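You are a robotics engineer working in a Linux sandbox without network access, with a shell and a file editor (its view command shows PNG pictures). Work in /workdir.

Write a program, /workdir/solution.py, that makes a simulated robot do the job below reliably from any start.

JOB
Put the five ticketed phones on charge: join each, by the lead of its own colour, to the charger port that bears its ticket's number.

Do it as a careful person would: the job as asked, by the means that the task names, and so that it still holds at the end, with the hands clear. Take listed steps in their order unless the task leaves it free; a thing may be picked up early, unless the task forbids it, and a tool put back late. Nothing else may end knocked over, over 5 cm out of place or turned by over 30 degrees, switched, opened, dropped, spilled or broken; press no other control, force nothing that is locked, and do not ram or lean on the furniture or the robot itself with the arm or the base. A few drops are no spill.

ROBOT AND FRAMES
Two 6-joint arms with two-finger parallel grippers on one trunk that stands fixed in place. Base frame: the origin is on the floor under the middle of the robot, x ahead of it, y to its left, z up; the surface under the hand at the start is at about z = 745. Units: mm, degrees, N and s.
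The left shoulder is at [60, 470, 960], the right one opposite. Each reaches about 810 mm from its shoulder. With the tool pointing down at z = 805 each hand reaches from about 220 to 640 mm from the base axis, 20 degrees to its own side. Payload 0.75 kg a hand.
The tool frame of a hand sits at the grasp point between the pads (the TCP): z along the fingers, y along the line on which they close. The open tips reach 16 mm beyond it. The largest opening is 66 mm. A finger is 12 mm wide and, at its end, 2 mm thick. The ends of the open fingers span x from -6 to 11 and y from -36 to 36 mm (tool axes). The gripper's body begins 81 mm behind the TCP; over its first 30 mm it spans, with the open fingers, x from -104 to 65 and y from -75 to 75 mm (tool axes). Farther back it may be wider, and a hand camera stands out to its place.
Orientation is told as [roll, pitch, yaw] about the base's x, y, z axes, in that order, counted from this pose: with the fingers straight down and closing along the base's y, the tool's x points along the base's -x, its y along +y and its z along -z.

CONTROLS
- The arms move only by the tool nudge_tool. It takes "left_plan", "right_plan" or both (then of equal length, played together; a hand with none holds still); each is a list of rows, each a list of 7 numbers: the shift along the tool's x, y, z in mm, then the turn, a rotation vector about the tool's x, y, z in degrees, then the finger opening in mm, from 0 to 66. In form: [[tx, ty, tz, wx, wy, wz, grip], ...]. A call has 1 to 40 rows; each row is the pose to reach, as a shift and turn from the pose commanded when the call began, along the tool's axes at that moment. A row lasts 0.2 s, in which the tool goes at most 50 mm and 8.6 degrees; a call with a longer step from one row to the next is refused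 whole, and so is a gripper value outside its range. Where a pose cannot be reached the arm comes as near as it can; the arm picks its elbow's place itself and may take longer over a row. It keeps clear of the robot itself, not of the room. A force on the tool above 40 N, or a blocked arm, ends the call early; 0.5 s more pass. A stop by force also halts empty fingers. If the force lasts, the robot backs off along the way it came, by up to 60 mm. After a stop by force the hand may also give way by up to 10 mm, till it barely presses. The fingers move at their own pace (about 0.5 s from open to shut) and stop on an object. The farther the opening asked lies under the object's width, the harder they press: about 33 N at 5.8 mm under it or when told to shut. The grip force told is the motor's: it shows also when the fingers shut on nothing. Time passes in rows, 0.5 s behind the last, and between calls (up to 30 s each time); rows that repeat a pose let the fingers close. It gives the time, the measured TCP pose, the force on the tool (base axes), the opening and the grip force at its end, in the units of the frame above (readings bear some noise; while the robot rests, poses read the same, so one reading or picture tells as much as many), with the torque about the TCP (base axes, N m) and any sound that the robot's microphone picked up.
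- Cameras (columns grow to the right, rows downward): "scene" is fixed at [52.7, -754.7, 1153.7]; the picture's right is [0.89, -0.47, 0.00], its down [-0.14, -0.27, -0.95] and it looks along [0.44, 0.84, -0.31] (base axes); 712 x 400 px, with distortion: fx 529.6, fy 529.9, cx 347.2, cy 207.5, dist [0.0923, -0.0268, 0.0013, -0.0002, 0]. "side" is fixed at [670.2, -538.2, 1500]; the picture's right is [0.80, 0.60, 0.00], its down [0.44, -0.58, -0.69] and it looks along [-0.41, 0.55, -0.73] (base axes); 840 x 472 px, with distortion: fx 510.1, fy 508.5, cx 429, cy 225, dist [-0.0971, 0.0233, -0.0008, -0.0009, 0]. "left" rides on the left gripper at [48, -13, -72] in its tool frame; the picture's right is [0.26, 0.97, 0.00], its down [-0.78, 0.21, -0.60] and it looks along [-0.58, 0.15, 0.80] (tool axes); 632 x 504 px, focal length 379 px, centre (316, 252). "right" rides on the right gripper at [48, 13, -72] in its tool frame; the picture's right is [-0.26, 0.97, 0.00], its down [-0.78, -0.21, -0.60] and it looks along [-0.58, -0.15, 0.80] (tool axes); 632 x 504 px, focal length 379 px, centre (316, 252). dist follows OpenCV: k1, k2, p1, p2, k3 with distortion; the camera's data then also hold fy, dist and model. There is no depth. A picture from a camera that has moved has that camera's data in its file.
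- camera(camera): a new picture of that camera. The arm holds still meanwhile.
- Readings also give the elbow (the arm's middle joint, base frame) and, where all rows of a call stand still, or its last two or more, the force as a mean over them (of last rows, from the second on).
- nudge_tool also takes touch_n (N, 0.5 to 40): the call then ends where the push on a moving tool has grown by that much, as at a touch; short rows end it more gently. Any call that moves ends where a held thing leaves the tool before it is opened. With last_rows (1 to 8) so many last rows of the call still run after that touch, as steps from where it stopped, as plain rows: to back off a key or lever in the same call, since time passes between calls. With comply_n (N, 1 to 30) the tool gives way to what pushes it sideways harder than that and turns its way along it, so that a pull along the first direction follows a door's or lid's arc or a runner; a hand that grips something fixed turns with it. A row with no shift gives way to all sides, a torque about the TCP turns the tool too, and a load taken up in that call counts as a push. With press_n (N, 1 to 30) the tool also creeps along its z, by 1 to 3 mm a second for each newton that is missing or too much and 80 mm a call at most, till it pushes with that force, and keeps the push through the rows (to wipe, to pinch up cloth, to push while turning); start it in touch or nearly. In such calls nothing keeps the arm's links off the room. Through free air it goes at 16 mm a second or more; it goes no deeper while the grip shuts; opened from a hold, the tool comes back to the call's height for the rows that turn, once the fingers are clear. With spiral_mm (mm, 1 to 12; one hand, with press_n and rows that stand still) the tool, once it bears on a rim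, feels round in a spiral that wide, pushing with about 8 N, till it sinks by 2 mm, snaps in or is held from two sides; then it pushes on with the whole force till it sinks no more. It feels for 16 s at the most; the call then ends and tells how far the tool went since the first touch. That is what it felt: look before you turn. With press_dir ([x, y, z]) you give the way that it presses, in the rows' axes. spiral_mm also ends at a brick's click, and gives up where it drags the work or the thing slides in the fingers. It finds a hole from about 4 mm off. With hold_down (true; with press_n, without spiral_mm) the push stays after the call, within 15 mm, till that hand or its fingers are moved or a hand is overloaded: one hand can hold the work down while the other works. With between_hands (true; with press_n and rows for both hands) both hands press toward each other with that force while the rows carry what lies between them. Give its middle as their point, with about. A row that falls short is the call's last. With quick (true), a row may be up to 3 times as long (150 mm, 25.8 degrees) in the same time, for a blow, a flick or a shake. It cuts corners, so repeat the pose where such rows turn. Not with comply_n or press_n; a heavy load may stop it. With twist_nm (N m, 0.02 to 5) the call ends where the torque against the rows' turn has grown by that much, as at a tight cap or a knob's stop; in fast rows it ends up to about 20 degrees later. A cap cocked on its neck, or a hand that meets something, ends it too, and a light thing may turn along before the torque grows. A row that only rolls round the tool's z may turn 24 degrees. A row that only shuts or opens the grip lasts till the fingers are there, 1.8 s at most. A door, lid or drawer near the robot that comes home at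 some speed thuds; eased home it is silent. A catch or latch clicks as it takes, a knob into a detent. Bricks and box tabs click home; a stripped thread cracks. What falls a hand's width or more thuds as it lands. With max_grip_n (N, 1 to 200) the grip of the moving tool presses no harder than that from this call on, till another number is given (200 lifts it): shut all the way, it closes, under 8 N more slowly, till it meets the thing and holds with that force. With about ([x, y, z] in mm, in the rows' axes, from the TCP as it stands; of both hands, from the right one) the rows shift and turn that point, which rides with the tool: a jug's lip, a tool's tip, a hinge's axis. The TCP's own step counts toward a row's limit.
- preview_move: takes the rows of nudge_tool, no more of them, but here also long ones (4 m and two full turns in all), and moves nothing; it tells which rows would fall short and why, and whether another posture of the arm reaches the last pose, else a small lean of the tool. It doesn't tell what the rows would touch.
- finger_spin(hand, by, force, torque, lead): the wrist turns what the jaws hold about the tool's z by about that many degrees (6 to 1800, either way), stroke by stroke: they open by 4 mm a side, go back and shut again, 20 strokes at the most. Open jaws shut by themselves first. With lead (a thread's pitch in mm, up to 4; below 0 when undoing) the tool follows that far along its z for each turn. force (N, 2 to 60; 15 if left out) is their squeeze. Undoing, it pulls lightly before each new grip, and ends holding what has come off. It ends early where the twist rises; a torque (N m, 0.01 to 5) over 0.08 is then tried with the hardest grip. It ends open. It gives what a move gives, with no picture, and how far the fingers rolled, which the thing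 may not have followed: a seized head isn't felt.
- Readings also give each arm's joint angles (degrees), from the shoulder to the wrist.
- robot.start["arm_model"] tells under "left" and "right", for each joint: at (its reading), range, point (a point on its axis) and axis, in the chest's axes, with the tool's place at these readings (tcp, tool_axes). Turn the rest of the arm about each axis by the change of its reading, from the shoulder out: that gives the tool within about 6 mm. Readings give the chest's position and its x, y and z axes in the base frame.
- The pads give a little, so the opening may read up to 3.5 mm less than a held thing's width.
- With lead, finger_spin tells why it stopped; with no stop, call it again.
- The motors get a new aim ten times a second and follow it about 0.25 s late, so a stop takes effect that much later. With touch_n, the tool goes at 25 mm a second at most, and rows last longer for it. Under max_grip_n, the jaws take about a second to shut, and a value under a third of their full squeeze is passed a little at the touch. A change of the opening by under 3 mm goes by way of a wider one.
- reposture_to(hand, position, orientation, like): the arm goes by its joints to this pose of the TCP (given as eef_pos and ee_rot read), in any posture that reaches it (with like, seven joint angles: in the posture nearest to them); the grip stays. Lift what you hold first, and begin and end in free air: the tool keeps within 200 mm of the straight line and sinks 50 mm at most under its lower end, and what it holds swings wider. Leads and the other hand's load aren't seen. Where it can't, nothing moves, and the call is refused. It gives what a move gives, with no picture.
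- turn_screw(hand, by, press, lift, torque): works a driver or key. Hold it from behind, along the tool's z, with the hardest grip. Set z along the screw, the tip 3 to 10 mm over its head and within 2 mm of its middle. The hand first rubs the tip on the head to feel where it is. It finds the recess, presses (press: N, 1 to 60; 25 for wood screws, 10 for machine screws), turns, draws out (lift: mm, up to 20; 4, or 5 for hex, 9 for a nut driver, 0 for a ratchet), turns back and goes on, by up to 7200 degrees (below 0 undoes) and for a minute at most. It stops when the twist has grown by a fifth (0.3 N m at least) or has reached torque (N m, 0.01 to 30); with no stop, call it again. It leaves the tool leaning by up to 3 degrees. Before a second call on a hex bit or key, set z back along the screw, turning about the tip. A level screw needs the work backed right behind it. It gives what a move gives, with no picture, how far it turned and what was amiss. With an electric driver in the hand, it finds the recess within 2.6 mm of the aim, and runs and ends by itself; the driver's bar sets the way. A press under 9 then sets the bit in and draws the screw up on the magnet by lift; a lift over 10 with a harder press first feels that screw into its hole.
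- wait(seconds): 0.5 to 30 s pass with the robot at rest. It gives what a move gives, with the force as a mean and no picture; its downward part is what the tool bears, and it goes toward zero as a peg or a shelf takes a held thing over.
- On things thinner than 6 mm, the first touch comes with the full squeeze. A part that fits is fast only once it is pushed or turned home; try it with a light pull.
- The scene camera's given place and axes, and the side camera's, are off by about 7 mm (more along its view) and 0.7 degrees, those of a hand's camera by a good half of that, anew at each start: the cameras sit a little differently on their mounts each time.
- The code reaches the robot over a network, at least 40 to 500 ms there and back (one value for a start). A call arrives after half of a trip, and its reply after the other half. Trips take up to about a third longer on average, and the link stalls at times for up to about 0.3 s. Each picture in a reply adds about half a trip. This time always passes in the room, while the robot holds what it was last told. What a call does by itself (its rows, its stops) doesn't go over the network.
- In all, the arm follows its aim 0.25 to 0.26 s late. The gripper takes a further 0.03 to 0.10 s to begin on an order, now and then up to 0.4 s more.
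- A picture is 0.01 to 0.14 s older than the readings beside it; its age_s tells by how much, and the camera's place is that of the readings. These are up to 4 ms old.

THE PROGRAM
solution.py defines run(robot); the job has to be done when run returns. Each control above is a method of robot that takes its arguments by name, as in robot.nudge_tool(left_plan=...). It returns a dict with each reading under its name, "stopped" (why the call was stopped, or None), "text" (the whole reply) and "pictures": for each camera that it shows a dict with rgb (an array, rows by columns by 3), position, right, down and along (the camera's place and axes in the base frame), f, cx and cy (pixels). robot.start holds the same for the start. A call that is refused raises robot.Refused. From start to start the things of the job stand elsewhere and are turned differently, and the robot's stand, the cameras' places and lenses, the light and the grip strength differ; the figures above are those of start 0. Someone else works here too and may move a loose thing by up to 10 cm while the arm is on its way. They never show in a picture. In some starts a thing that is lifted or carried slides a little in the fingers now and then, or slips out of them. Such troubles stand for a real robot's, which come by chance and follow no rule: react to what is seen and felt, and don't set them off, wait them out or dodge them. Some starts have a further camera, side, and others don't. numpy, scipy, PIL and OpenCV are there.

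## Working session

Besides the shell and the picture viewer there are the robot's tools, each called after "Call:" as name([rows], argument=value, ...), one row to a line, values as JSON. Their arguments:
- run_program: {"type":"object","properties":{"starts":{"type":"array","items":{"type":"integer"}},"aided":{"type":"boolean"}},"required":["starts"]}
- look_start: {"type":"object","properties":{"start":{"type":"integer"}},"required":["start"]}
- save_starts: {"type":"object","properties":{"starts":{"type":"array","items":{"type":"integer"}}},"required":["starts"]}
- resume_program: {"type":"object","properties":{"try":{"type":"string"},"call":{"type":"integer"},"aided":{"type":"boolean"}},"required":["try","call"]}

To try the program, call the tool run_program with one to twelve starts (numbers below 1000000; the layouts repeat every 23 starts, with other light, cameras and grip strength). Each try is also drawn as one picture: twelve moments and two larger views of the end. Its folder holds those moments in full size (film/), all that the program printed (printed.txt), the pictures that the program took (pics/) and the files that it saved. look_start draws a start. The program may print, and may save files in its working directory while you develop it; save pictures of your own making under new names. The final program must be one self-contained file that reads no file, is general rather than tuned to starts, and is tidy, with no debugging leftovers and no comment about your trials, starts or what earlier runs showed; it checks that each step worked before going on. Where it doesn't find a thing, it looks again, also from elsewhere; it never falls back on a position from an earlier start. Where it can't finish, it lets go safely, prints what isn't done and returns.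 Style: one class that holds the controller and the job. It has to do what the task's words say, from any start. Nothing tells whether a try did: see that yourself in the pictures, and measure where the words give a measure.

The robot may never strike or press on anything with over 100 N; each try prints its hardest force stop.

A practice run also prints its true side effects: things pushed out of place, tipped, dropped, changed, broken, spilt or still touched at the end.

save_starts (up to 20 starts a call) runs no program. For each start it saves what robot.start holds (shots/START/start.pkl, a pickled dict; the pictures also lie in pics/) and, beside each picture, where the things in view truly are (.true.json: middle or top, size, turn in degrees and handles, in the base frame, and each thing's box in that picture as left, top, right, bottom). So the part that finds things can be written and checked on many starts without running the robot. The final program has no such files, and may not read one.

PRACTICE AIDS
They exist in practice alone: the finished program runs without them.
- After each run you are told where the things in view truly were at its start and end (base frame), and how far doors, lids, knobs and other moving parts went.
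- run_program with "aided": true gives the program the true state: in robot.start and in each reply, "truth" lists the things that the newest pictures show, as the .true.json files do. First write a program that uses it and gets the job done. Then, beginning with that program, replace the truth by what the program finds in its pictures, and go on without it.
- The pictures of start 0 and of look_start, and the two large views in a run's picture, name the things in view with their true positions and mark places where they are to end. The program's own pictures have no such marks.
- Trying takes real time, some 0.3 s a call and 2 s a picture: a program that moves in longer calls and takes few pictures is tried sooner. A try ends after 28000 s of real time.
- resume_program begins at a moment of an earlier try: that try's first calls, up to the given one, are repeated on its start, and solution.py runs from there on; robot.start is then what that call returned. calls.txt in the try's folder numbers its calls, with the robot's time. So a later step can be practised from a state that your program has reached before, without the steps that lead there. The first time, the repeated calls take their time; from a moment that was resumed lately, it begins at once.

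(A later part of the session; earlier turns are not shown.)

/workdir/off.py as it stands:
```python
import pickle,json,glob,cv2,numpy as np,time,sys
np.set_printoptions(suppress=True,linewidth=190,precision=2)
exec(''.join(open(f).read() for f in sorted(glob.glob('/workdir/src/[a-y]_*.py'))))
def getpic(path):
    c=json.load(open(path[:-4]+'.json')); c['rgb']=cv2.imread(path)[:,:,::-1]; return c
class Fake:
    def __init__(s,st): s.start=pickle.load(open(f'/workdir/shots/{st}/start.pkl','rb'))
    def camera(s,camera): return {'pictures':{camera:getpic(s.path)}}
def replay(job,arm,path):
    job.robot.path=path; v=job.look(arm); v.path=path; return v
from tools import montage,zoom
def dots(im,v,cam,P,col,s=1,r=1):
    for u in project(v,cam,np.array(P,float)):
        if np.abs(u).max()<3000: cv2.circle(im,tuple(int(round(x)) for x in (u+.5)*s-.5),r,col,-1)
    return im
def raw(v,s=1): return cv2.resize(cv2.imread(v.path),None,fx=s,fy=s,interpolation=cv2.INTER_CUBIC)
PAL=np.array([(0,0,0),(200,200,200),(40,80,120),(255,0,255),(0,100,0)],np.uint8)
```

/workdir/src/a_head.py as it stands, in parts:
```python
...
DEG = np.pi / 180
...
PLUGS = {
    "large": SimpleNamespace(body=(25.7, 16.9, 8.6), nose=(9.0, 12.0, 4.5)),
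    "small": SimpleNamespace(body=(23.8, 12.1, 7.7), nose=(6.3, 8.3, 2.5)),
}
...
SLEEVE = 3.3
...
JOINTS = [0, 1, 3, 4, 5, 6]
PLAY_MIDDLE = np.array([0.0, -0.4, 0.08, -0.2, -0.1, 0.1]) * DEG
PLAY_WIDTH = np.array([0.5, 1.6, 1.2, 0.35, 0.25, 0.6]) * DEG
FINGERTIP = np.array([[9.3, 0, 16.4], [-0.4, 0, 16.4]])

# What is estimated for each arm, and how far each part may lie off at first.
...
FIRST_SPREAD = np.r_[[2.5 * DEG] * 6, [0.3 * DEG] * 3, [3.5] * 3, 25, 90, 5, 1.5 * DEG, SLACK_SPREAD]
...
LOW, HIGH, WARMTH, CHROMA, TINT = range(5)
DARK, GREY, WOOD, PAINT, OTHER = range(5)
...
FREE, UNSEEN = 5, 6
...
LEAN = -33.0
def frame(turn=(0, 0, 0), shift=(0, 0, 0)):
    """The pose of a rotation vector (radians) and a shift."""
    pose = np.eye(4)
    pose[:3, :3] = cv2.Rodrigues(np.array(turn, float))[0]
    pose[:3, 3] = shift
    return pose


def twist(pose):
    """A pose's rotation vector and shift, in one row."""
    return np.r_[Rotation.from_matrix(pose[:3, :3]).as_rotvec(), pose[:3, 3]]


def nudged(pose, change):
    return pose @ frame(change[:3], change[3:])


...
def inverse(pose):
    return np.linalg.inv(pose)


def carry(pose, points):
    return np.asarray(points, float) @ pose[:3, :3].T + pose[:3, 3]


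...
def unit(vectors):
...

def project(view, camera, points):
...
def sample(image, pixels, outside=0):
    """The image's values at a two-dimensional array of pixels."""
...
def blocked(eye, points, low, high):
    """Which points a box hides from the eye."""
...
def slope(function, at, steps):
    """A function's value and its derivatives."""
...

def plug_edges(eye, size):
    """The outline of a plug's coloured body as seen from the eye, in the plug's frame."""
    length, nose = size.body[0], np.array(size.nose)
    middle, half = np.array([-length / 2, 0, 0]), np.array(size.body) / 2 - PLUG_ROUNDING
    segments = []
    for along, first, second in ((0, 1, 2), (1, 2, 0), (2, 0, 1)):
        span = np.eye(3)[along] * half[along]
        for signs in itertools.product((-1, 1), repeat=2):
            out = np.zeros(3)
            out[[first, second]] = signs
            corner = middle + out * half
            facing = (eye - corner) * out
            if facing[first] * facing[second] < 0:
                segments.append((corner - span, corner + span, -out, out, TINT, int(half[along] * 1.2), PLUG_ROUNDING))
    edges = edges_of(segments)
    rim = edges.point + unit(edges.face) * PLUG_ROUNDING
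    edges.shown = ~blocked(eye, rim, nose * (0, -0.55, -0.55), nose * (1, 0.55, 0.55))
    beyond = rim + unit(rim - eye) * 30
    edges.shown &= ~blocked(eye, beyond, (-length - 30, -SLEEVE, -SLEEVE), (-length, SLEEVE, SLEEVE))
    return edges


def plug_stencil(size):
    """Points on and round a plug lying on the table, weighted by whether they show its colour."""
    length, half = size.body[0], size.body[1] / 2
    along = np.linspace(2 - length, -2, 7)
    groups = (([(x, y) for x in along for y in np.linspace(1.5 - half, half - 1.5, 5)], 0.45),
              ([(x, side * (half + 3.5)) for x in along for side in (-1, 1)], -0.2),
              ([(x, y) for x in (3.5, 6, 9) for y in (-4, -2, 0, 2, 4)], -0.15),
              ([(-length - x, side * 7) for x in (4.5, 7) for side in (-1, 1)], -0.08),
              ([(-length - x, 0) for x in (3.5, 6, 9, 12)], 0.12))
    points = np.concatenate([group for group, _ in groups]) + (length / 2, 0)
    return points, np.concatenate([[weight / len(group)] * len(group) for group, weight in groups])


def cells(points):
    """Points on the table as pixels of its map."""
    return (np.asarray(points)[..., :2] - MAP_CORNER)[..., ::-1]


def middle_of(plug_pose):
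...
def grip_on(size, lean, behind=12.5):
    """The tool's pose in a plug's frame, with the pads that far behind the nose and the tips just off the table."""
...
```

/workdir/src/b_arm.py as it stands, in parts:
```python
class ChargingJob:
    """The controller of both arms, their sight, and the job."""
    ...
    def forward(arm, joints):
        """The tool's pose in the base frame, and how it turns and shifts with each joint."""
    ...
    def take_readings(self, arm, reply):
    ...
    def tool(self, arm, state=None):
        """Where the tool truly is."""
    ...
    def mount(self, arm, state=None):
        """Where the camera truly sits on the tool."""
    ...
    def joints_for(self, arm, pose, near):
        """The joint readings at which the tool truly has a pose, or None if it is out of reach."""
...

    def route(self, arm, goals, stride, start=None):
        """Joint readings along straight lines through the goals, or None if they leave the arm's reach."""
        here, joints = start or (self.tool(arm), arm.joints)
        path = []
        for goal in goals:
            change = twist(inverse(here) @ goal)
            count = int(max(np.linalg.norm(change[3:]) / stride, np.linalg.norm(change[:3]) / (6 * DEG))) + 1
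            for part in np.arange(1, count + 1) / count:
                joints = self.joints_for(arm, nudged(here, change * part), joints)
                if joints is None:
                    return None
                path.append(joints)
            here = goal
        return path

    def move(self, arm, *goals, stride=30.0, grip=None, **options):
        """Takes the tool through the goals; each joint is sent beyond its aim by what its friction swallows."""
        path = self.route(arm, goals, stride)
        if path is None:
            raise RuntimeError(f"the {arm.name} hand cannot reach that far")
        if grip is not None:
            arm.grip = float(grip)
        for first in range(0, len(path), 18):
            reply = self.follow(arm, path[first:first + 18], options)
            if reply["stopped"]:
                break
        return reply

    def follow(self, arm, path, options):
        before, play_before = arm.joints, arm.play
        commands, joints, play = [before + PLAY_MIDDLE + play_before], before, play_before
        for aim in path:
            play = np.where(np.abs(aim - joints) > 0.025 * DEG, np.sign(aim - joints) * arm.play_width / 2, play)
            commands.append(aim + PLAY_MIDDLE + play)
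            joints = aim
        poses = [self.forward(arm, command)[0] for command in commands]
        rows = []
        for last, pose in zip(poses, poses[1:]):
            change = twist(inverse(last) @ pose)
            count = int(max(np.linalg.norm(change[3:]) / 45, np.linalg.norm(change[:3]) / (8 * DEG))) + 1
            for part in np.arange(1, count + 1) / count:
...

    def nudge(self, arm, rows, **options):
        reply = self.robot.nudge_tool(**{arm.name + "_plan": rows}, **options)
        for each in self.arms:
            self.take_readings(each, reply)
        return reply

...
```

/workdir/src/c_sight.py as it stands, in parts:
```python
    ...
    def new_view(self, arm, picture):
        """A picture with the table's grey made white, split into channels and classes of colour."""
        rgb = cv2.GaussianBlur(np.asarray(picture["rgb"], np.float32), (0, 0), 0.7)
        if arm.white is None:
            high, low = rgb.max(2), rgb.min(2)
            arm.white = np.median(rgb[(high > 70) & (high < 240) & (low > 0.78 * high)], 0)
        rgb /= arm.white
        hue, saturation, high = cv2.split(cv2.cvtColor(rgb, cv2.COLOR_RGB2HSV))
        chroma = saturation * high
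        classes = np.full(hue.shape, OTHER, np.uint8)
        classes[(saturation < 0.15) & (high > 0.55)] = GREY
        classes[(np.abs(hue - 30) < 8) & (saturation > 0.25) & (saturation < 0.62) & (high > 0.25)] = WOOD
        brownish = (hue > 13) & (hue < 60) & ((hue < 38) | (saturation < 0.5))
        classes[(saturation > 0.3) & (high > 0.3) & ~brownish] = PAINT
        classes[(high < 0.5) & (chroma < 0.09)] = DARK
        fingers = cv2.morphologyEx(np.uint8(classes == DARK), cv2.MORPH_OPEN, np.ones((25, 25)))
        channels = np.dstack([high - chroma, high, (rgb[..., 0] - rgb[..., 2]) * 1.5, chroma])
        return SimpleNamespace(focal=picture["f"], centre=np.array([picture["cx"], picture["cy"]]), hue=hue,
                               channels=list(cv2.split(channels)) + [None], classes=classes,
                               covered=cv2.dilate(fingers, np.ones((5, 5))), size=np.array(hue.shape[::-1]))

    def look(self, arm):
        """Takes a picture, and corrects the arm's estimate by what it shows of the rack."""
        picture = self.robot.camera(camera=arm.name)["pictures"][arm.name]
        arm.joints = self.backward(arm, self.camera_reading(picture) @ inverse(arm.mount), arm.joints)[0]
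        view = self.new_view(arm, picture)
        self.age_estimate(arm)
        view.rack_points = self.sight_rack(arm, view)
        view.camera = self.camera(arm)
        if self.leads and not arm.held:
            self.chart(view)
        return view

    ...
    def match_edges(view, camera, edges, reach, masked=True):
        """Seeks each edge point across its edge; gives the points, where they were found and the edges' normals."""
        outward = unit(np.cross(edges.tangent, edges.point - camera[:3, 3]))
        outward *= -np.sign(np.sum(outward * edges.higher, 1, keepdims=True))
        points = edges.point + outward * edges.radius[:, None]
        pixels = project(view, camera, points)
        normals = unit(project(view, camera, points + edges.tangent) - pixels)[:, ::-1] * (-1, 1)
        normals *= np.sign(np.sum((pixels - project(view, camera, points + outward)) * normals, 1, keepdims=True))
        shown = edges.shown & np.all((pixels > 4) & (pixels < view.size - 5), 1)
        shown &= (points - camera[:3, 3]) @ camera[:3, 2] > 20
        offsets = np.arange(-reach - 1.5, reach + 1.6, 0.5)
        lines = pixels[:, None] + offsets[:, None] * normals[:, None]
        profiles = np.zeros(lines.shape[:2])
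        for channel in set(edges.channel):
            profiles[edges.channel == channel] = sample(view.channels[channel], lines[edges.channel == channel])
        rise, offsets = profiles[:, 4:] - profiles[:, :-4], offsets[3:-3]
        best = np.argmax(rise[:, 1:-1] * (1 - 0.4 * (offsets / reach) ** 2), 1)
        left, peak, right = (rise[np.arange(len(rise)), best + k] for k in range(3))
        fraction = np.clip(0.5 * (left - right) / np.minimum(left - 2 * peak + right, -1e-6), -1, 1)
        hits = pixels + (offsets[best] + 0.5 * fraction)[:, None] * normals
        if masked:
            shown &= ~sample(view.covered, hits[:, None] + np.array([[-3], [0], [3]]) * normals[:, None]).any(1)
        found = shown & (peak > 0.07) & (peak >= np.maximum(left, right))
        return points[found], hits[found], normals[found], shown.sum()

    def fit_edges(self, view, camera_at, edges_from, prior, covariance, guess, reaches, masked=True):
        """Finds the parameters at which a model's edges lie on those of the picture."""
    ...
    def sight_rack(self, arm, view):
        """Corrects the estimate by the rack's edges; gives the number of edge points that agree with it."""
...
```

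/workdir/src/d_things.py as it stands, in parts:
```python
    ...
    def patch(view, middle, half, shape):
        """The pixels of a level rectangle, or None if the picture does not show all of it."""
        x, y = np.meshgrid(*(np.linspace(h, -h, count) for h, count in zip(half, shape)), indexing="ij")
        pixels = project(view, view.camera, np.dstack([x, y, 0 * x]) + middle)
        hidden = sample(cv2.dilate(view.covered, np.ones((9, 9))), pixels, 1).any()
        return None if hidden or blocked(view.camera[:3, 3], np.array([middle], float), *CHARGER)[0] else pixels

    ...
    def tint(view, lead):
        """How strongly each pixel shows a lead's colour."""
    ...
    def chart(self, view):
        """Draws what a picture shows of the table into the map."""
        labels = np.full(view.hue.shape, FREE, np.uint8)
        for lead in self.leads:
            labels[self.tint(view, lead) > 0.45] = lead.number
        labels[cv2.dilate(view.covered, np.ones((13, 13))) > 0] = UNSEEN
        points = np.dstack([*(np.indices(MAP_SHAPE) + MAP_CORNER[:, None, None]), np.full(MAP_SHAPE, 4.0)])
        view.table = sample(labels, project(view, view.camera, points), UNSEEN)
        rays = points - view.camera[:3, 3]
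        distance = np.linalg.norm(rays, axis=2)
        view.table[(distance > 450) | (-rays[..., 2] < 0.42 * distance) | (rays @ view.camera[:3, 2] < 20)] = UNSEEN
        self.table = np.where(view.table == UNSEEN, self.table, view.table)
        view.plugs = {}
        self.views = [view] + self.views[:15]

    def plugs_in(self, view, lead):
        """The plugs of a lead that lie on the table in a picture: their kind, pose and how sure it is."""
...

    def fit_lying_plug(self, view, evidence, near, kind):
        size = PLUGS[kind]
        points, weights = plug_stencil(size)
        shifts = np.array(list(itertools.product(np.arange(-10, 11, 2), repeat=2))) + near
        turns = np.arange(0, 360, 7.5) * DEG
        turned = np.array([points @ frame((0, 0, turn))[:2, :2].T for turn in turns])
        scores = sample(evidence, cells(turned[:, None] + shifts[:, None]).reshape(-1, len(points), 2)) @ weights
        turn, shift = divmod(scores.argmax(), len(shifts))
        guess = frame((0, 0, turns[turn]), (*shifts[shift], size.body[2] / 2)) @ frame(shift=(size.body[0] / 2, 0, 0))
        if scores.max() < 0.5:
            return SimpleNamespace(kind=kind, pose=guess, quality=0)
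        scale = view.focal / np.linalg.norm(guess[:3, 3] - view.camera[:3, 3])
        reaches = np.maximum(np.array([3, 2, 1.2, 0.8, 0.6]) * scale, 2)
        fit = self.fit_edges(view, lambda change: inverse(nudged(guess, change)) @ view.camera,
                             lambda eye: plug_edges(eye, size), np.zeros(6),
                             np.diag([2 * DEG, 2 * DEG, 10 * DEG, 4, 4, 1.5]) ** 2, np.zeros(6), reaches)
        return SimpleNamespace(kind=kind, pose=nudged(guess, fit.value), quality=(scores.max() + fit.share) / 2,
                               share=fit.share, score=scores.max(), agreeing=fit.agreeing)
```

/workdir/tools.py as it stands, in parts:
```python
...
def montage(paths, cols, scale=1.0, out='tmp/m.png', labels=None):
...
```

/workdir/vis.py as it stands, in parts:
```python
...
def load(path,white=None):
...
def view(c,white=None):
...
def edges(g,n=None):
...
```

Call:
run_program(starts=[2,9,30])

```text
start 2: the program ran to its end; ended at 268 s after 108 calls; force stops 0; side effects: none; picture: runs/010_start2/film.png
truly, at the start (base frame, mm): red lead middle [301.0, -35.0, 749.0]; large red plug middle [400.0, 25.0, 749.0], turned -77.0 degrees; small red plug middle [440.0, -19.0, 749.0], turned -80.0 degrees; yellow lead middle [359.0, -283.0, 747.0]; large yellow plug middle [483.0, -245.0, 749.0], turned -85.0 degrees; small yellow plug middle [488.0, -297.0, 749.0], turned -85.0 degrees; blue lead middle [299.0, 313.0, 747.0]; large blue plug middle [427.0, 292.0, 749.0], turned -111.0 degrees; small blue plug middle [408.0, 243.0, 749.0], turned -111.0 degrees; green lead middle [302.0, 144.0, 747.0]; large green plug middle [419.0, 198.0, 749.0], turned -77.0 degrees; small green plug middle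 [430.0, 148.0, 749.0], turned -77.0 degrees; purple lead middle [314.0, -67.0, 747.0]; large purple plug middle [443.0, -75.0, 749.0], turned -101.0 degrees; small purple plug middle [429.0, -125.0, 749.0], turned -107.0 degrees; blue phone middle [600.0, -75.0, 785.0], turned -90.0 degrees
truly, at the end (base frame, mm): red lead middle [301.0, -35.0, 749.0]; large red plug middle [400.0, 25.0, 749.0], turned -77.0 degrees; small red plug middle [440.0, -19.0, 749.0], turned -80.0 degrees; yellow lead middle [359.0, -283.0, 747.0]; large yellow plug middle [483.0, -245.0, 749.0], turned -85.0 degrees; small yellow plug middle [488.0, -297.0, 749.0], turned -85.0 degrees; blue lead middle [299.0, 313.0, 747.0]; large blue plug middle [427.0, 292.0, 749.0], turned -111.0 degrees; small blue plug middle [408.0, 243.0, 749.0], turned -111.0 degrees; green lead middle [302.0, 144.0, 747.0]; large green plug middle [419.0, 198.0, 749.0], turned -77.0 degrees; small green plug middle [430.0, 148.0, 749.0], turned -77.0 degrees; purple lead middle [314.0, -67.0, 747.0]; large purple plug middle [443.0, -75.0, 749.0], turned -101.0 degrees; small purple plug middle [429.0, -125.0, 749.0], turned -107.0 degrees; blue phone middle [600.0, -75.0, 785.0], turned -90.0 degrees

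start 9: the program ran to its end; ended at 268 s after 108 calls; force stops 0; side effects: none; picture: runs/010_start9/film.png
truly, at the start (base frame, mm): red lead middle [289.0, -2.0, 747.0]; large red plug middle [387.0, 82.0, 749.0], turned -61.0 degrees; small red plug middle [412.0, 37.0, 749.0], turned -61.0 degrees; yellow lead middle [360.0, -269.0, 747.0]; large yellow plug middle [479.0, -218.0, 749.0], turned -78.0 degrees; small yellow plug middle [489.0, -269.0, 749.0], turned -78.0 degrees; blue lead middle [268.0, 272.0, 747.0]; large blue plug middle [397.0, 289.0, 749.0], turned -94.0 degrees; small blue plug middle [392.0, 237.0, 749.0], turned -94.0 degrees; green lead middle [338.0, 160.0, 747.0]; large green plug middle [465.0, 185.0, 749.0], turned -91.0 degrees; small green plug middle [464.0, 133.0, 749.0], turned -91.0 degrees; purple lead middle [349.0, -46.0, 747.0]; large purple plug middle [463.0, 23.0, 749.0], turned -94.0 degrees; small purple plug middle [460.0, -29.0, 749.0], turned -94.0 degrees; green phone middle [600.0, -165.0, 785.0], turned -90.0 degrees
truly, at the end (base frame, mm): red lead middle [289.0, -2.0, 747.0]; large red plug middle [387.0, 82.0, 749.0], turned -61.0 degrees; small red plug middle [412.0, 37.0, 749.0], turned -61.0 degrees; yellow lead middle [360.0, -269.0, 747.0]; large yellow plug middle [479.0, -218.0, 749.0], turned -78.0 degrees; small yellow plug middle [489.0, -269.0, 749.0], turned -78.0 degrees; blue lead middle [268.0, 272.0, 747.0]; large blue plug middle [397.0, 289.0, 749.0], turned -94.0 degrees; small blue plug middle [392.0, 237.0, 749.0], turned -94.0 degrees; green lead middle [338.0, 160.0, 747.0]; large green plug middle [465.0, 185.0, 749.0], turned -91.0 degrees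; small green plug middle [464.0, 133.0, 749.0], turned -91.0 degrees; purple lead middle [349.0, -46.0, 747.0]; large purple plug middle [463.0, 23.0, 749.0], turned -94.0 degrees; small purple plug middle [460.0, -29.0, 749.0], turned -94.0 degrees; blue phone middle [600.0, -75.0, 785.0], turned -90.0 degrees

start 30: the program ran to its end; ended at 251 s after 108 calls; force stops 0; side effects: none; picture: runs/010_start30/film.png
truly, at the start (base frame, mm): red lead middle [295.0, 2.0, 747.0]; large red plug middle [413.0, 55.0, 749.0], turned -77.0 degrees; small red plug middle [424.0, 5.0, 749.0], turned -77.0 degrees; yellow lead middle [332.0, -226.0, 747.0]; large yellow plug middle [460.0, -210.0, 749.0], turned -94.0 degrees; small yellow plug middle [456.0, -262.0, 749.0], turned -94.0 degrees; blue lead middle [358.0, 253.0, 747.0]; large blue plug middle [458.0, 342.0, 749.0], turned -59.0 degrees; small blue plug middle [475.0, 293.0, 749.0], turned -62.0 degrees; green lead middle [354.0, 210.0, 749.0]; large green plug middle [483.0, 233.0, 749.0], turned -93.0 degrees; small green plug middle [478.0, 181.0, 749.0], turned -94.0 degrees; purple lead middle [358.0, -67.0, 747.0]; large purple plug middle [480.0, -24.0, 749.0], turned -82.0 degrees; small purple plug middle [487.0, -75.0, 749.0], turned -82.0 degrees; yellow phone middle [600.0, 185.0, 785.0], turned -90.0 degrees
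truly, at the end (base frame, mm): red lead middle [295.0, 2.0, 747.0]; large red plug middle [413.0, 55.0, 749.0], turned -77.0 degrees; small red plug middle [424.0, 5.0, 749.0], turned -77.0 degrees; yellow lead middle [332.0, -226.0, 747.0]; large yellow plug middle [460.0, -210.0, 749.0], turned -94.0 degrees; small yellow plug middle [456.0, -262.0, 749.0], turned -94.0 degrees; blue lead middle [358.0, 253.0, 747.0]; large blue plug middle [458.0, 342.0, 749.0], turned -59.0 degrees; small blue plug middle [475.0, 293.0, 749.0], turned -62.0 degrees; green lead middle [354.0, 210.0, 749.0]; large green plug middle [483.0, 233.0, 749.0], turned -93.0 degrees; small green plug middle [478.0, 181.0, 749.0], turned -94.0 degrees; purple lead middle [358.0, -67.0, 747.0]; large purple plug middle [480.0, -24.0, 749.0], turned -82.0 degrees; small purple plug middle [487.0, -75.0, 749.0], turned -82.0 degrees; blue phone middle [600.0, -75.0, 785.0], turned -90.0 degrees
```

```bash
cd /workdir && cat > fr2.py <<'E'
import pickle,numpy as np,cv2
np.set_printoptions(suppress=True,linewidth=190,precision=2)
D=180/np.pi
for st in (2,9,30):
  L=pickle.load(open(f'runs/010_start{st}/fr.pkl','rb'))
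  for h in ('left','right'):
    R=[l for l in L if l[0]==h]
    e=np.array([(l[5]-l[4])*D for l in R]);dq=np.array([(l[4]-l[3])*D for l in R]);n=np.array([l[1] for l in R]);way=np.array([l[6] for l in R])
    out=[]
    for j in range(6):
        u=e[(n==7)&(dq[:,j]>0.25)&(way[:,j]>0),j];d=e[(n==7)&(dq[:,j]<-0.25)&(way[:,j]<0),j]
        out.append('%5.2f±%.2f %5.2f±%.2f'%(u.mean(),u.std(),d.mean(),d.std()))
    print(st,h[0],' | '.join(out))
    if st==9 and h=='left':
        for a,b,c,l in list(zip(e,dq,n,R))[:32]: print(c,a,b,(l[4]*D).round())
E
python fr2.py
```

```text
2 l  0.34±0.10 -0.25±0.13 | -0.32±0.13 -1.51±0.27 |  0.10±0.15 -1.02±0.15 | -0.09±0.40 -0.56±0.49 |  0.18±0.20 -0.13±0.20 |  0.55±0.63 -0.09±0.41
2 r  0.35±0.06 -0.36±0.09 | -0.45±0.09 -1.90±0.17 |  0.05±0.14 -0.90±0.14 |  0.05±0.43 -0.38±0.24 |  0.09±0.12 -0.23±0.18 |  0.41±0.31 -0.45±0.49
9 l  0.36±0.12 -0.34±0.12 | -0.39±0.16 -1.64±0.27 |  0.11±0.12 -0.80±0.14 | -0.21±0.31 -0.57±0.37 |  0.04±0.19 -0.27±0.18 |  0.68±0.44 -0.09±0.32
11 [-0.56 -1.47 -0.   -0.12 -0.3   0.15] [-14.8   -6.61  19.73 -24.53 -22.27  10.17] [ 33.   4. 131. -45.  25.  70.]
7 [-0.31 -0.13 -0.91 -0.84 -0.23  1.12] [ -3.13  10.19  -2.34 -15.66  -6.66  14.26] [ 29.  14. 128. -60.  18.  84.]
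7 [ 0.36 -1.56 -0.74 -0.3   0.06 -0.11] [ 1.52 -0.64 -2.54  7.07  7.43 -4.51] [ 31.  14. 126. -53.  25.  79.]
7 [-0.37 -0.37 -0.08  0.37 -0.18 -0.28] [-1.46  0.88  1.71 -8.29 -7.48  5.91] [ 30.  15. 128. -61.  18.  85.]
7 [-0.3  -0.44 -0.8   0.36 -0.02 -0.71] [ -2.42   2.57  -5.19  18.25   1.56 -19.73] [ 27.  17. 122. -43.  19.  65.]
7 [ 0.26 -1.37  0.16 -1.35 -0.25  1.45] [  1.78  -1.56   4.94 -16.53  -1.49  17.99] [ 29.  16. 127. -60.  18.  83.]
7 [-0.48 -1.4   0.1  -0.84 -0.4   0.68] [-1.67 -2.33  4.04 -5.1  -1.89  3.56] [ 27.  13. 131. -65.  16.  87.]
7 [ 0.07 -0.25 -0.87 -0.67 -0.29 -0.02] [ 1.86  1.21 -3.01  4.42  1.93 -2.09] [ 29.  15. 128. -60.  18.  85.]
11 [ 0.16 -0.52 -0.98 -0.18 -0.08 -0.35] [ 21.14  12.52 -34.81  24.    26.86 -11.43] [ 50.  27.  93. -36.  45.  73.]
7 [-0.28 -0.72 -0.58 -0.64 -0.43  0.6 ] [-2.38  8.37 -3.89 -2.08 -4.82  0.49] [ 48.  35.  90. -38.  40.  74.]
7 [ 0.42 -0.91 -0.84 -0.38  0.24  0.04] [ 0.43  0.01 -3.82  0.7   7.24 -0.14] [ 48.  35.  86. -38.  47.  74.]
5 [ 0.43 -0.92 -0.78 -0.45  0.3   0.13] [-0.01  0.   -0.06  0.07 -0.06 -0.08] [ 48.  35.  86. -38.  47.  74.]
20 [ 0.39 -0.99 -0.54 -0.42  0.16  0.13] [ 0.05  0.07 -0.25 -0.04  0.14 -0.01] [ 48.  36.  85. -38.  47.  74.]
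7 [-0.43 -0.82  0.03 -0.06 -0.49 -0.04] [-0.31  0.01  3.51 -1.32 -7.26  0.87] [ 48.  36.  89. -39.  40.  75.]
5 [-0.41 -0.83 -0.05 -0.   -0.41 -0.1 ] [-0.02  0.01  0.08 -0.06 -0.08  0.06] [ 48.  36.  89. -39.  40.  75.]
20 [-0.39 -0.84 -0.11 -0.05 -0.46 -0.07] [-0.02  0.02  0.07  0.05  0.05 -0.02] [ 48.  36.  89. -39.  40.  75.]
7 [-0.31 -0.33 -1.    0.15  0.11 -0.33] [-2.57  2.23 -5.5   7.22  2.2  -8.88] [ 45.  38.  84. -32.  42.  66.]
5 [-0.32 -0.35 -0.98  0.29  0.15 -0.44] [ 0.01  0.02 -0.02 -0.14 -0.04  0.11] [ 45.  38.  84. -32.  42.  66.]
20 [-0.25 -0.47 -0.65 -0.22 -0.16  0.16] [-0.07  0.12 -0.33  0.51  0.31 -0.6 ] [ 45.  38.  83. -31.  42.  65.]
7 [ 0.44 -2.19  0.1  -0.54 -0.15  0.5 ] [ 1.8  -1.02  5.63 -7.1  -2.79  8.79] [ 47.  37.  89. -39.  40.  74.]
5 [ 0.43 -2.14  0.06 -0.55 -0.16  0.49] [ 0.02 -0.04  0.04  0.    0.01  0.01] [ 47.  37.  89. -39.  40.  74.]
20 [ 0.35 -2.   -0.14 -0.36 -0.08  0.34] [ 0.07 -0.14  0.2  -0.19 -0.08  0.15] [ 47.  37.  89. -39.  40.  74.]
7 [-0.32 -1.95  0.23 -0.68 -0.49  0.64] [-0.11 -3.38  5.86 -1.89 -2.22  1.94] [ 47.  33.  95. -41.  37.  76.]
5 [-0.3  -1.91  0.19 -0.68 -0.47  0.65] [-0.02 -0.03  0.04 -0.   -0.01 -0.01] [ 47.  33.  95. -41.  37.  76.]
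20 [-0.21 -1.79  0.08 -0.73 -0.39  0.68] [-0.09 -0.12  0.11  0.05 -0.08 -0.03] [ 47.  33.  95. -41.  37.  76.]
7 [ 0.29 -0.53 -0.77 -0.44 -0.22 -0.1 ] [ 0.28  2.07 -5.38  1.92  2.46 -1.46] [ 47.  35.  90. -39.  40.  75.]
5 [ 0.25 -0.55 -0.74 -0.28 -0.22 -0.26] [ 0.04  0.02 -0.02 -0.16 -0.    0.16] [ 47.  35.  90. -39.  40.  75.]
20 [ 0.25 -0.62 -0.61 -0.37 -0.18 -0.16] [ 0.    0.07 -0.14  0.09 -0.04 -0.09] [ 47.  35.  90. -39.  40.  75.]
11 [ 0.36 -1.64 -0.03 -0.42 -0.12 -0.06] [  1.32 -12.15  10.76   1.06   2.12  -0.42] [ 49.  23. 100. -38.  42.  74.]
7 [-0.2  -0.4  -0.87 -0.64 -0.2   0.72] [-2.39  7.21 -2.32 -3.36 -5.54  1.67] [ 46.  30.  98. -41.  36.  76.]
7 [ 0.36 -0.86 -0.86 -0.29 -0.02 -0.03] [ 0.68 -0.   -3.74  1.19  7.68 -0.28] [ 47.  30.  94. -40.  44.  76.]
7 [-0.39 -0.6  -0.1  -0.09 -0.28  0.15] [-0.49  0.2   2.97 -1.74 -7.61  0.84] [ 46.  31.  97. -42.  36.  77.]
9 r  0.30±0.08 -0.31±0.12 | -0.46±0.12 -1.90±0.26 | -0.04±0.26 -0.88±0.14 |  0.15±0.39 -0.34±0.23 |  0.09±0.14 -0.15±0.21 |  0.36±0.30 -0.50±0.46
30 l  0.37±0.09 -0.29±0.10 | -0.33±0.14 -1.44±0.24 |  0.07±0.08 -1.06±0.17 |  0.02±0.34 -0.40±0.34 |  0.25±0.18 -0.17±0.20 |  0.48±0.37 -0.33±0.38
30 r  0.35±0.07 -0.27±0.06 | -0.37±0.08 -1.90±0.16 |  0.00±0.11 -0.96±0.14 | -0.04±0.26 -0.43±0.25 |  0.15±0.19 -0.10±0.17 |  0.51±0.29 -0.30±0.23
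```

```bash
cd /workdir && cat >> off.py <<'E'
def looks(run):
    f=open(f'/workdir/runs/{run}/looks.pkl','rb'); L=[]
    while True:
        try: L.append(pickle.load(f))
        except EOFError: break
    P=sorted(p for p in glob.glob(f'/workdir/runs/{run}/pics/*.png') if not p.split('/')[-1].startswith('000_') and ('left' in p or 'right' in p))
    P.sort(key=lambda p:int(p.split('/')[-1].split('_')[0]))
    P=P[-len(L):] if len(P)>len(L) else P
    return {l[0]:(l,p) for l,p in zip(L,P)}
HUE=[-92,128,-138,45,1]
def again(run,n,L=None):
    (n,a,taken,held),p=(L or looks(run))[n]; job=ChargingJob(Fake(0)); job.taken=taken
    job.leads=[SimpleNamespace(number=k,hue=h*DEG) for k,h in enumerate(HUE)]
    arm=SimpleNamespace(**a); arm.held=None; v=job.new_view(arm,getpic(p)); v.path=p; v.rack_points=job.sight_rack(arm,v); v.camera=job.camera(arm); job.chart(v); v.held=held
    return job,arm,v
MP=np.array([(200,50,150),(0,200,0),(255,80,0),(0,220,255),(0,0,255),(180,180,180),(0,0,0)],np.uint8)
def fmp(T): return 'None' if T is None else '%s %s' % (T[:3, 3].round(1), Rotation.from_matrix(T[:3, :3]).as_euler('xyz', degrees=True).round(1))
def outline(im,v,pose,size,s,col=(0,255,255)):
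    cam=inverse(pose)@v.camera; e=plug_edges(cam[:3,3],size)
    o=unit(np.cross(e.tangent,e.point-cam[:3,3])); o*=-np.sign((o*e.higher).sum(1,keepdims=True)); P=e.point+o*e.radius[:,None]
    dots(im,v,cam,P[e.shown],col,s); dots(im,v,cam,P[~e.shown],(0,0,255),s); return im
def crop(im,v,P,s,n=400):
    u=project(v,v.camera,np.array([P],float))[0]*s; return cv2.getRectSubPix(im,(n,n),(float(u[0]),float(u[1])))
E
cat > t6.py <<'E'
from off import *
ims=[]
for n in (29,31,34):
    job,arm,v=again('009_start2',n); im=raw(v,3)
    for f in job.plugs_in(v,job.leads[1]):
        print(n,f.kind,fmp(f.pose),f.score,f.share); outline(im,v,f.pose,PLUGS[f.kind],3)
    ims.append(crop(im,v,(-108,144,4),3,500))
    ims.append(cv2.resize(MP[v.table][270:370,690:790][::-1,::-1],(500,500)))
montage(ims[::2]+ims[1::2],3)
E
python t6.py
```

```text
29 large [-89.7 148.2   3.4] [ 0.4 -0.1 13.8] 0.8531195513159038 0.46511627906976744
31 small [-85.9  95.1   4.5] [-0.5  1.  13. ] 0.9082833149709872 0.6764705882352942
31 large [-93.1 148.3   1.9] [ 0.3 -0.3 12.8] 0.8561112254858018 0.627906976744186
34 small [-85.4  95.    4.6] [-0.2  0.6 13.3] 0.7084059492055634 0.8235294117647058
34 large [-94.2 147.5   3.5] [-0.7 -1.1 10.9] 0.7566411838457653 0.7567567567567568
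```

View /workdir/tmp/m.png

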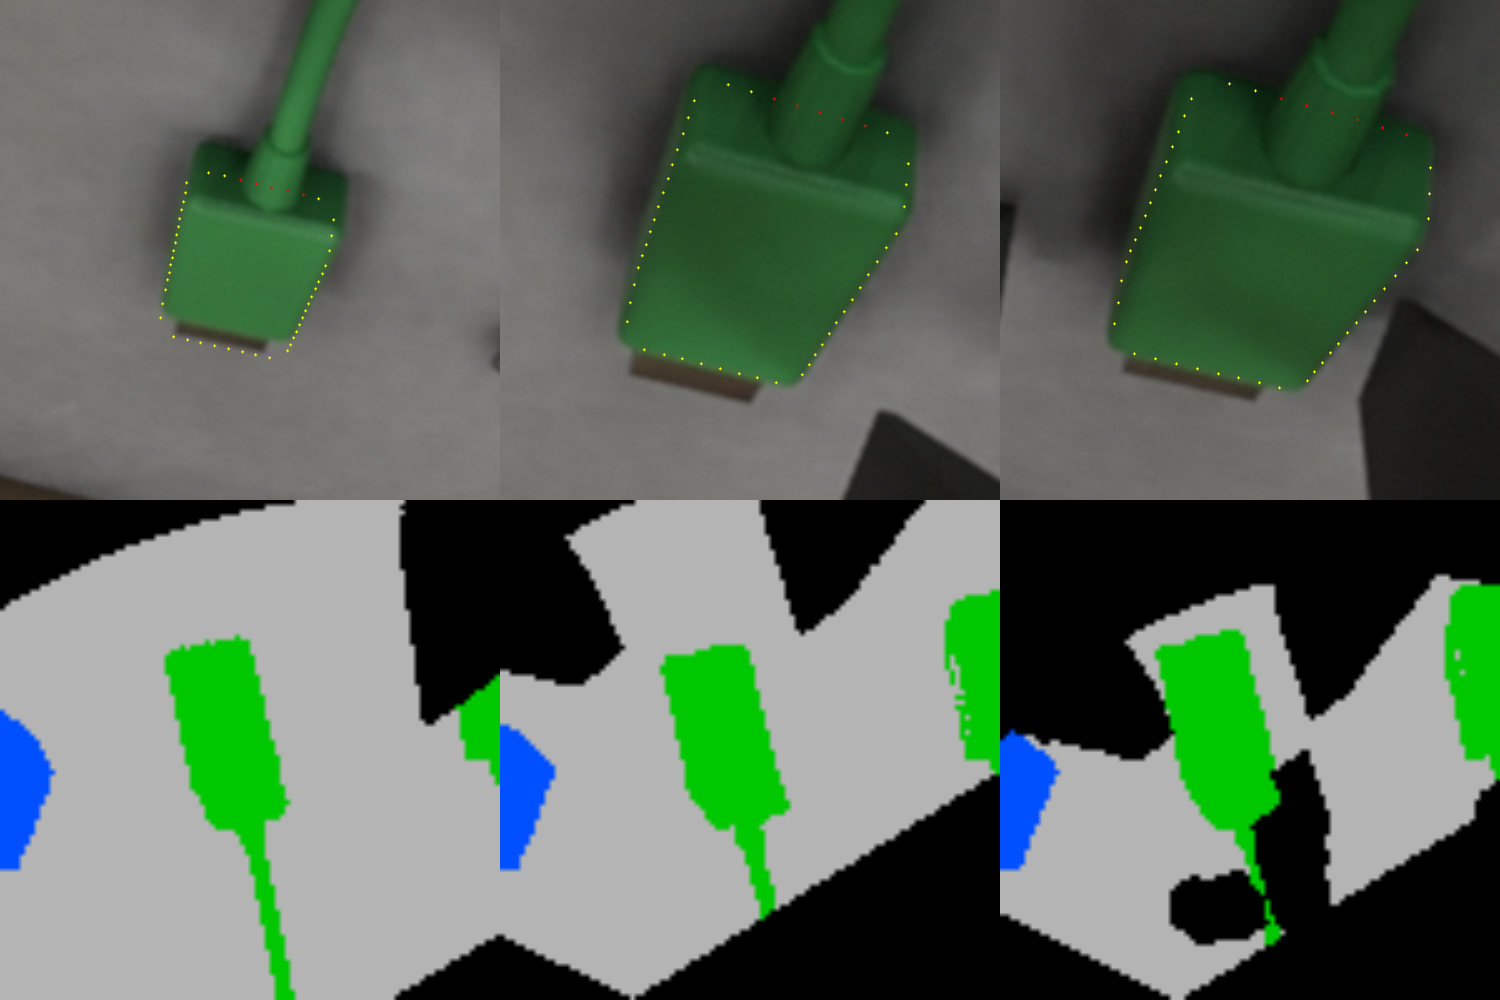

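```bash
cd /workdir && python - <<'E'
s=open('src/a_head.py').read()
a=s.index("def plug_stencil"); b=s.index("def cells")
s=s[:a]+'''def plug_stencil(size):
    """Points just inside and outside a lying plug, their outward directions, and weights for its colour there."""
    half_length, half_width = size.body[0] / 2, size.body[1] / 2
    along, across = np.linspace(2 - half_length, half_length - 2, 7), np.linspace(2 - half_width, half_width - 2, 4)
    groups = (([(x, side * (half_width - 1.8), 0, side) for x in along for side in (-1, 1)], 0.2),
              ([(side * (half_length - 1.8), y, side, 0) for y in across for side in (-1, 1)], 0.12),
              ([(x, 0, 0, 0) for x in along], 0.1),
              ([(x, side * (half_width + 1.8), 0, side) for x in along for side in (-1, 1)], -0.2),
              ([(half_length + x, y, 1, 0) for x in (1.8, 4, 7) for y in (-3, -1, 1, 3)], -0.18),
              ([(-half_length - x, side * 5.5, -1, 0) for x in (2, 5) for side in (-1, 1)], -0.08),
              ([(-half_length - x, 0, -1, 0) for x in (2, 4, 7, 10)], 0.12))
    rows = np.array([(*row, weight / len(group)) for group, weight in groups for row in group])
    return rows[:, :2], rows[:, 2:4], rows[:, 4]


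'''+s[b:]
s=s.replace("PLAY_MIDDLE = np.array([0.0, -0.4, 0.08, -0.2, -0.1, 0.1]) * DEG","PLAY_MIDDLE = np.array([0.0, -1.05, -0.45, -0.2, 0.0, 0.1]) * DEG")
s=s.replace("PLAY_WIDTH = np.array([0.5, 1.6, 1.2, 0.35, 0.25, 0.6]) * DEG","PLAY_WIDTH = np.array([0.62, 1.35, 1.0, 0.4, 0.28, 0.6]) * DEG\nSMALLEST_STEP = np.array([0.02, 0.02, 0.025, 0.15, 0.1, 0.2]) * DEG")
s=s.replace("FINGERTIP = np.array([[9.3, 0, 16.4], [-0.4, 0, 16.4]])","""FINGERTIP = np.array([[9.3, 0, 16.4], [-0.4, 0, 16.4]])
FINGER_HULL = np.r_[FINGERTIP, FINGERTIP + (0, 2, 0), [[22.7, 30.5, -50], [-28.2, 7.6, -60]]]""")
s=s.replace('''def plug_edges(eye, size):
    """The outline of a plug's coloured body as seen from the eye, in the plug's frame."""''','''def plug_edges(eye, size, in_hand=None):
    """The outline of a plug's coloured body as seen from the eye, in the plug's frame."""''')
s=s.replace('''(-length, SLEEVE, SLEEVE))
''','''(-length, SLEEVE, SLEEVE))
    if in_hand is not None:
        for side in (-1, 1):
            inner, outer = side * (size.body[1] / 2 + 0.1), side * 30
            edges.shown &= ~blocked(carry(in_hand, eye), carry(in_hand, rim), (-6, inner, -60), (12, outer, 17))
''')
open('src/a_head.py','w').write(s)

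s=open('src/d_things.py').read()
a=s.index("    def fit_lying_plug"); 
s=s[:a]+'''    def fit_lying_plug(self, view, evidence, near, kind):
        size = PLUGS[kind]
        points, outward, weights = plug_stencil(size)
        ray = np.r_[near, 4] - view.camera[:3, 3]
        smear = ray[:2] / ray[2] * (size.body[2] / 2 - 0.5)
        shifts = np.array(list(itertools.product(np.arange(-12, 12.1, 1.5), repeat=2))) + near
        turns = np.arange(0, 360, 7.5) * DEG
        turnings = np.array([frame((0, 0, turn))[:2, :2].T for turn in turns])
        turned = points @ turnings + np.sign(outward @ turnings @ smear)[..., None] * smear
        scores = sample(evidence, cells(turned[:, None] + shifts[:, None]).reshape(-1, len(points), 2)) @ weights
        turn, shift = divmod(scores.argmax(), len(shifts))
        guess = frame((0, 0, turns[turn]), (*shifts[shift], size.body[2] / 2)) @ frame(shift=(size.body[0] / 2, 0, 0))
        if scores.max() < 0.45:
            return SimpleNamespace(kind=kind, pose=guess, quality=0)
        scale = view.focal / np.linalg.norm(ray)
        reaches = np.maximum(np.array([3, 2, 1.2, 0.8, 0.6]) * scale, 2)
        fit = self.fit_edges(view, lambda change: inverse(nudged(guess, change)) @ view.camera,
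                             lambda eye: plug_edges(eye, size), np.zeros(6),
                             np.diag([3 * DEG, 3 * DEG, 10 * DEG, 4, 4, 1.5]) ** 2, np.zeros(6), reaches)
        return SimpleNamespace(kind=kind, pose=nudged(guess, fit.value), quality=(scores.max() + fit.share) / 2,
                               share=fit.share, score=scores.max(), agreeing=fit.agreeing)

    def sight_held_plug(self, arm, view):
        """Finds how the plug sits between the fingers; False if it is not seen there."""
        plug, best = arm.held, None
        view.channels[TINT] = self.tint(view, plug.lead)
        middle = frame(shift=(-12, 0, 0))
        spread = np.array([2 * DEG, 12 * DEG, 2 * DEG, 5, 0.4, 4])

        def placed(change):
            return nudged(plug.in_hand @ middle, change) @ inverse(middle)

        for pitch, along, up in itertools.product((0, -15, 15, -35, 35), (0, -5, 5), (0, -3, 3)):
            guess = np.array([0, pitch * DEG, 0, along, 0, up])
            fit = self.fit_edges(view, lambda change: inverse(placed(change)) @ self.mount(arm),
                                 lambda eye: plug_edges(eye, plug.size, placed(guess)), np.zeros(6),
                                 np.diag(spread ** 2), guess, (12, 8, 5, 3, 2), masked=False)
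            if best is None or fit.agreeing > best.agreeing:
                best = fit
            if best.share > 0.8:
                break
        if best.share < 0.5:
            return False
        plug.in_hand, plug.fit = placed(best.value), best
        return True
'''
open('src/d_things.py','w').write(s)

s=open('src/c_sight.py').read()
a=s.index("        fingers = cv2.morphologyEx"); b=s.index("    def look(")
s=s[:a]+'''        view = SimpleNamespace(focal=picture["f"], centre=np.array([picture["cx"], picture["cy"]]), hue=hue,
                               channels=[high - chroma, high, (rgb[..., 0] - rgb[..., 2]) * 1.5, chroma, None],
                               classes=classes, size=np.array(hue.shape[::-1]))
        view.covered = self.finger_mask(arm, view)
        return view

    def finger_mask(self, arm, view):
        """The pixels that the hand itself, or the plug in it, takes up."""
        hulls = [(FINGER_HULL + (0, arm.width / 2, 0)) * (1, side, 1) for side in (-1, 1)]
        if arm.held:
            length, width, height = arm.held.size.body
            corners = itertools.product((-length - 40, arm.held.size.nose[0]), (-width / 2, width / 2), (-height / 2, height / 2))
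            hulls.append(carry(arm.held.in_hand, list(corners)))
        hulls = [np.int32(project(view, self.mount(arm), hull)) for hull in hulls]
        mask = cv2.morphologyEx(np.uint8(view.classes == DARK), cv2.MORPH_OPEN, np.ones((25, 25)))
        mask[:max(hull[0, 1] for hull in hulls[:2]) + 15] = 0
        for hull in hulls:
            cv2.fillConvexPoly(mask, cv2.convexHull(hull), 1)
        return cv2.dilate(mask, np.ones((7, 7)))

'''+s[b:]
s=s.replace("cv2.dilate(view.covered, np.ones((13, 13)))","view.covered")
open('src/c_sight.py','w').write(s)
s=open('src/d_things.py').read()
s=s.replace("labels[cv2.dilate(view.covered, np.ones((13, 13))) > 0] = UNSEEN","labels[view.covered > 0] = UNSEEN").replace("sample(cv2.dilate(view.covered, np.ones((9, 9))), pixels, 1)","sample(view.covered, pixels, 1)")
open('src/d_things.py','w').write(s)

s=open('src/b_arm.py').read()
a=s.index("    def route("); b=s.index("    def nudge(")
s=s[:a]+'''    def route(self, arm, goals, stride, start=None):
        """Joint readings along straight lines through the goals, or None if they leave the arm's reach."""
        here, joints = start or (self.tool(arm), arm.joints)
        path = []
        for goal in goals:
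            change = twist(inverse(here) @ goal)
            count = int(max(np.linalg.norm(change[3:]) / stride, np.linalg.norm(change[:3]) / (6 * DEG))) + 1
            for part in np.arange(1, count + 1) / count:
                joints = self.joints_for(arm, nudged(here, change * part), joints)
                if joints is None:
                    return None
                path.append(joints)
            here = goal
        return path

    def move(self, arm, *goals, stride=30.0, grip=None, **options):
        """Takes the tool along straight lines through the goals, and eases it to a halt."""
        path = self.route(arm, goals, stride)
        if path is None:
            raise RuntimeError(f"the {arm.name} hand cannot reach that far")
        if grip is not None:
            arm.grip = float(grip)
        path.insert(0, arm.joints)
        while np.abs(path[-1] - path[-2])[:3].max() > 0.5 * DEG:
            path.insert(-1, 0.45 * path[-2] + 0.55 * path[-1])
        for piece in np.array_split(path[1:], len(path) // 30 + 1):
            reply = self.follow(arm, piece, options)
            if reply["stopped"]:
                break
        return reply

    def follow(self, arm, path, options):
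        """Runs through joint readings; each joint is sent beyond its aim by what its friction swallows."""
        before, play_before = arm.joints, arm.play
        commands, reached, play, way = [before + PLAY_MIDDLE + play_before], before, play_before, np.zeros(6)
        for aim in path:
            moving = np.abs(aim - reached) > SMALLEST_STEP
            way = np.where(moving, np.sign(aim - reached), way)
            reached, play = np.where(moving, aim, reached), np.where(moving, way * arm.play_width / 2, play)
            commands.append(reached + PLAY_MIDDLE + play)
        poses = [self.forward(arm, command)[0] for command in commands]
        rows = []
        for last, pose in zip(poses, poses[1:]):
            change = twist(inverse(last) @ pose)
            count = int(max(np.linalg.norm(change[3:]) / 49, np.linalg.norm(change[:3]) / (8.4 * DEG))) + 1
            for part in np.arange(1, count + 1) / count:
                row = twist(inverse(poses[0]) @ nudged(last, change * part))
                rows.append([*row[3:].tolist(), *(row[:3] / DEG).tolist(), arm.grip])
        reply = self.nudge(arm, (rows + rows[-1:])[-40:], **options)
        if reply["stopped"]:
            arm.play = -PLAY_MIDDLE.clip(-arm.play_width / 2, arm.play_width / 2)
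            return reply
        short, went = (reached - arm.joints) * way, (arm.joints - before) * way
        stuck = (way != 0) & (went < 0.3 * np.abs(reached - before)) & (np.abs(path - before).max(0) < 0.5 * DEG)
        turned_round = (way * play_before < 0) & (np.abs(path - before).max(0) < 1.5 * DEG)
        growth = np.where(stuck, 0.15 * PLAY_WIDTH, np.where(turned_round, 0.7 * short, 0))
        arm.play_width = np.clip(arm.play_width + growth, 0.6 * PLAY_WIDTH, 1.6 * PLAY_WIDTH)
        arm.play = np.where(way != 0, way * (arm.play_width / 2 - stuck * growth), play)
        return reply

    def settle(self, arm, goal, point, tolerance):
        """Trims the tool's pose till a point that rides with it is where the goal would have it."""
        for _ in range(7):
            here = self.tool(arm)
            miss = carry(goal, point) - carry(here, point)
            if np.linalg.norm(twist(inverse(here) @ goal)[:3]) > 1.3 * DEG or np.linalg.norm(miss) > 8:
                self.move(arm, goal, stride=6)
            elif np.all(np.abs(miss) < tolerance):
                return True
            else:
                shift = slope(lambda state: carry(self.tool(arm, state), point), arm.state, FIRST_SPREAD * 1e-3)[1]
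                self.follow(arm, np.array([arm.joints + np.r_[np.linalg.solve(shift[:, :3], miss), 0, 0, 0]]), {})
        return False

'''+s[b:]
s=s.replace('''        for each in self.arms:
            self.take_readings(each, reply)
''','''        for each in self.arms:
            self.take_readings(each, reply)
''')
open('src/b_arm.py','w').write(s)
E
cat >> t6.py <<'E'
ims=ims[::2]
P=None
for n in (36,38,44):
    job,arm,v=again('009_start2',n); im=raw(v,3); im[cv2.resize(v.covered,None,fx=3,fy=3)>0]+=np.uint8([30,0,0])
    plug=arm.held=SimpleNamespace(lead=job.leads[1],size=PLUGS['large'],in_hand=inverse(grip_on(PLUGS['large'],LEAN)))
    t=time.time(); ok=job.sight_held_plug(arm,v); print(ok,fmp(inverse(grip_on(PLUGS['large'],LEAN))),plug.fit.value[:3]/DEG,plug.fit.value[3:],np.sqrt(np.diag(plug.fit.covariance))/([DEG]*3+[1]*3),plug.fit.share,time.time()-t)
    T=job.tool(arm)@plug.in_hand; print(fmp(T)); outline(im,v,T,plug.size,3); ims.append(crop(im,v,middle_of(T),3,500))
montage(ims,3)
E
python t6.py
```

```text
29 large [-95.1 146.7   3.7] [ 0.  -0.3 12.8] 0.8996562393541847 0.6511627906976745
31 small [-86.   95.1   4.6] [-0.7  1.2 12.9] 0.7542982199857944 0.9411764705882353
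31 large [-95.3 147.6   3.5] [ 0.7 -3.  13.1] 0.9133488221253669 0.5581395348837209
34 small [-85.5  95.    4.7] [-0.2  0.7 13.1] 0.6581337150881674 0.8529411764705882
34 large [-95.2 147.6   4.1] [-0.1 -2.3 12.6] 0.8121862403356603 0.6428571428571429
True [-5.7  0.  21.7] [180. -33. 180.] [ 1.56  1.67 -0.97] [-11.06   0.28   0.17] [0.96 1.16 0.65 1.08 0.34 0.71] 0.6486486486486487 1.0705673694610596
[-98.4 144.    6. ] [ 1.7  1.4 12.8]
True [-5.7  0.  21.7] [180. -33. 180.] [ 0.96  1.74 -1.04] [-10.34   0.31  -0.29] [1.07 0.77 0.78 0.63 0.15 0.41] 0.5897435897435898 1.1854746341705322
[-109.8  146.8   51.1] [ 1.6  1.4 12.7]
True [-5.7  0.  21.7] [180. -33. 180.] [ 1.37  0.88 -0.27] [-10.31   0.33  -0.16] [1.21 1.23 0.75 1.13 0.34 0.74] 0.5 1.0106823444366455
[-25.4  31.   40. ] [ 1.2  0.7 -0.2]
```

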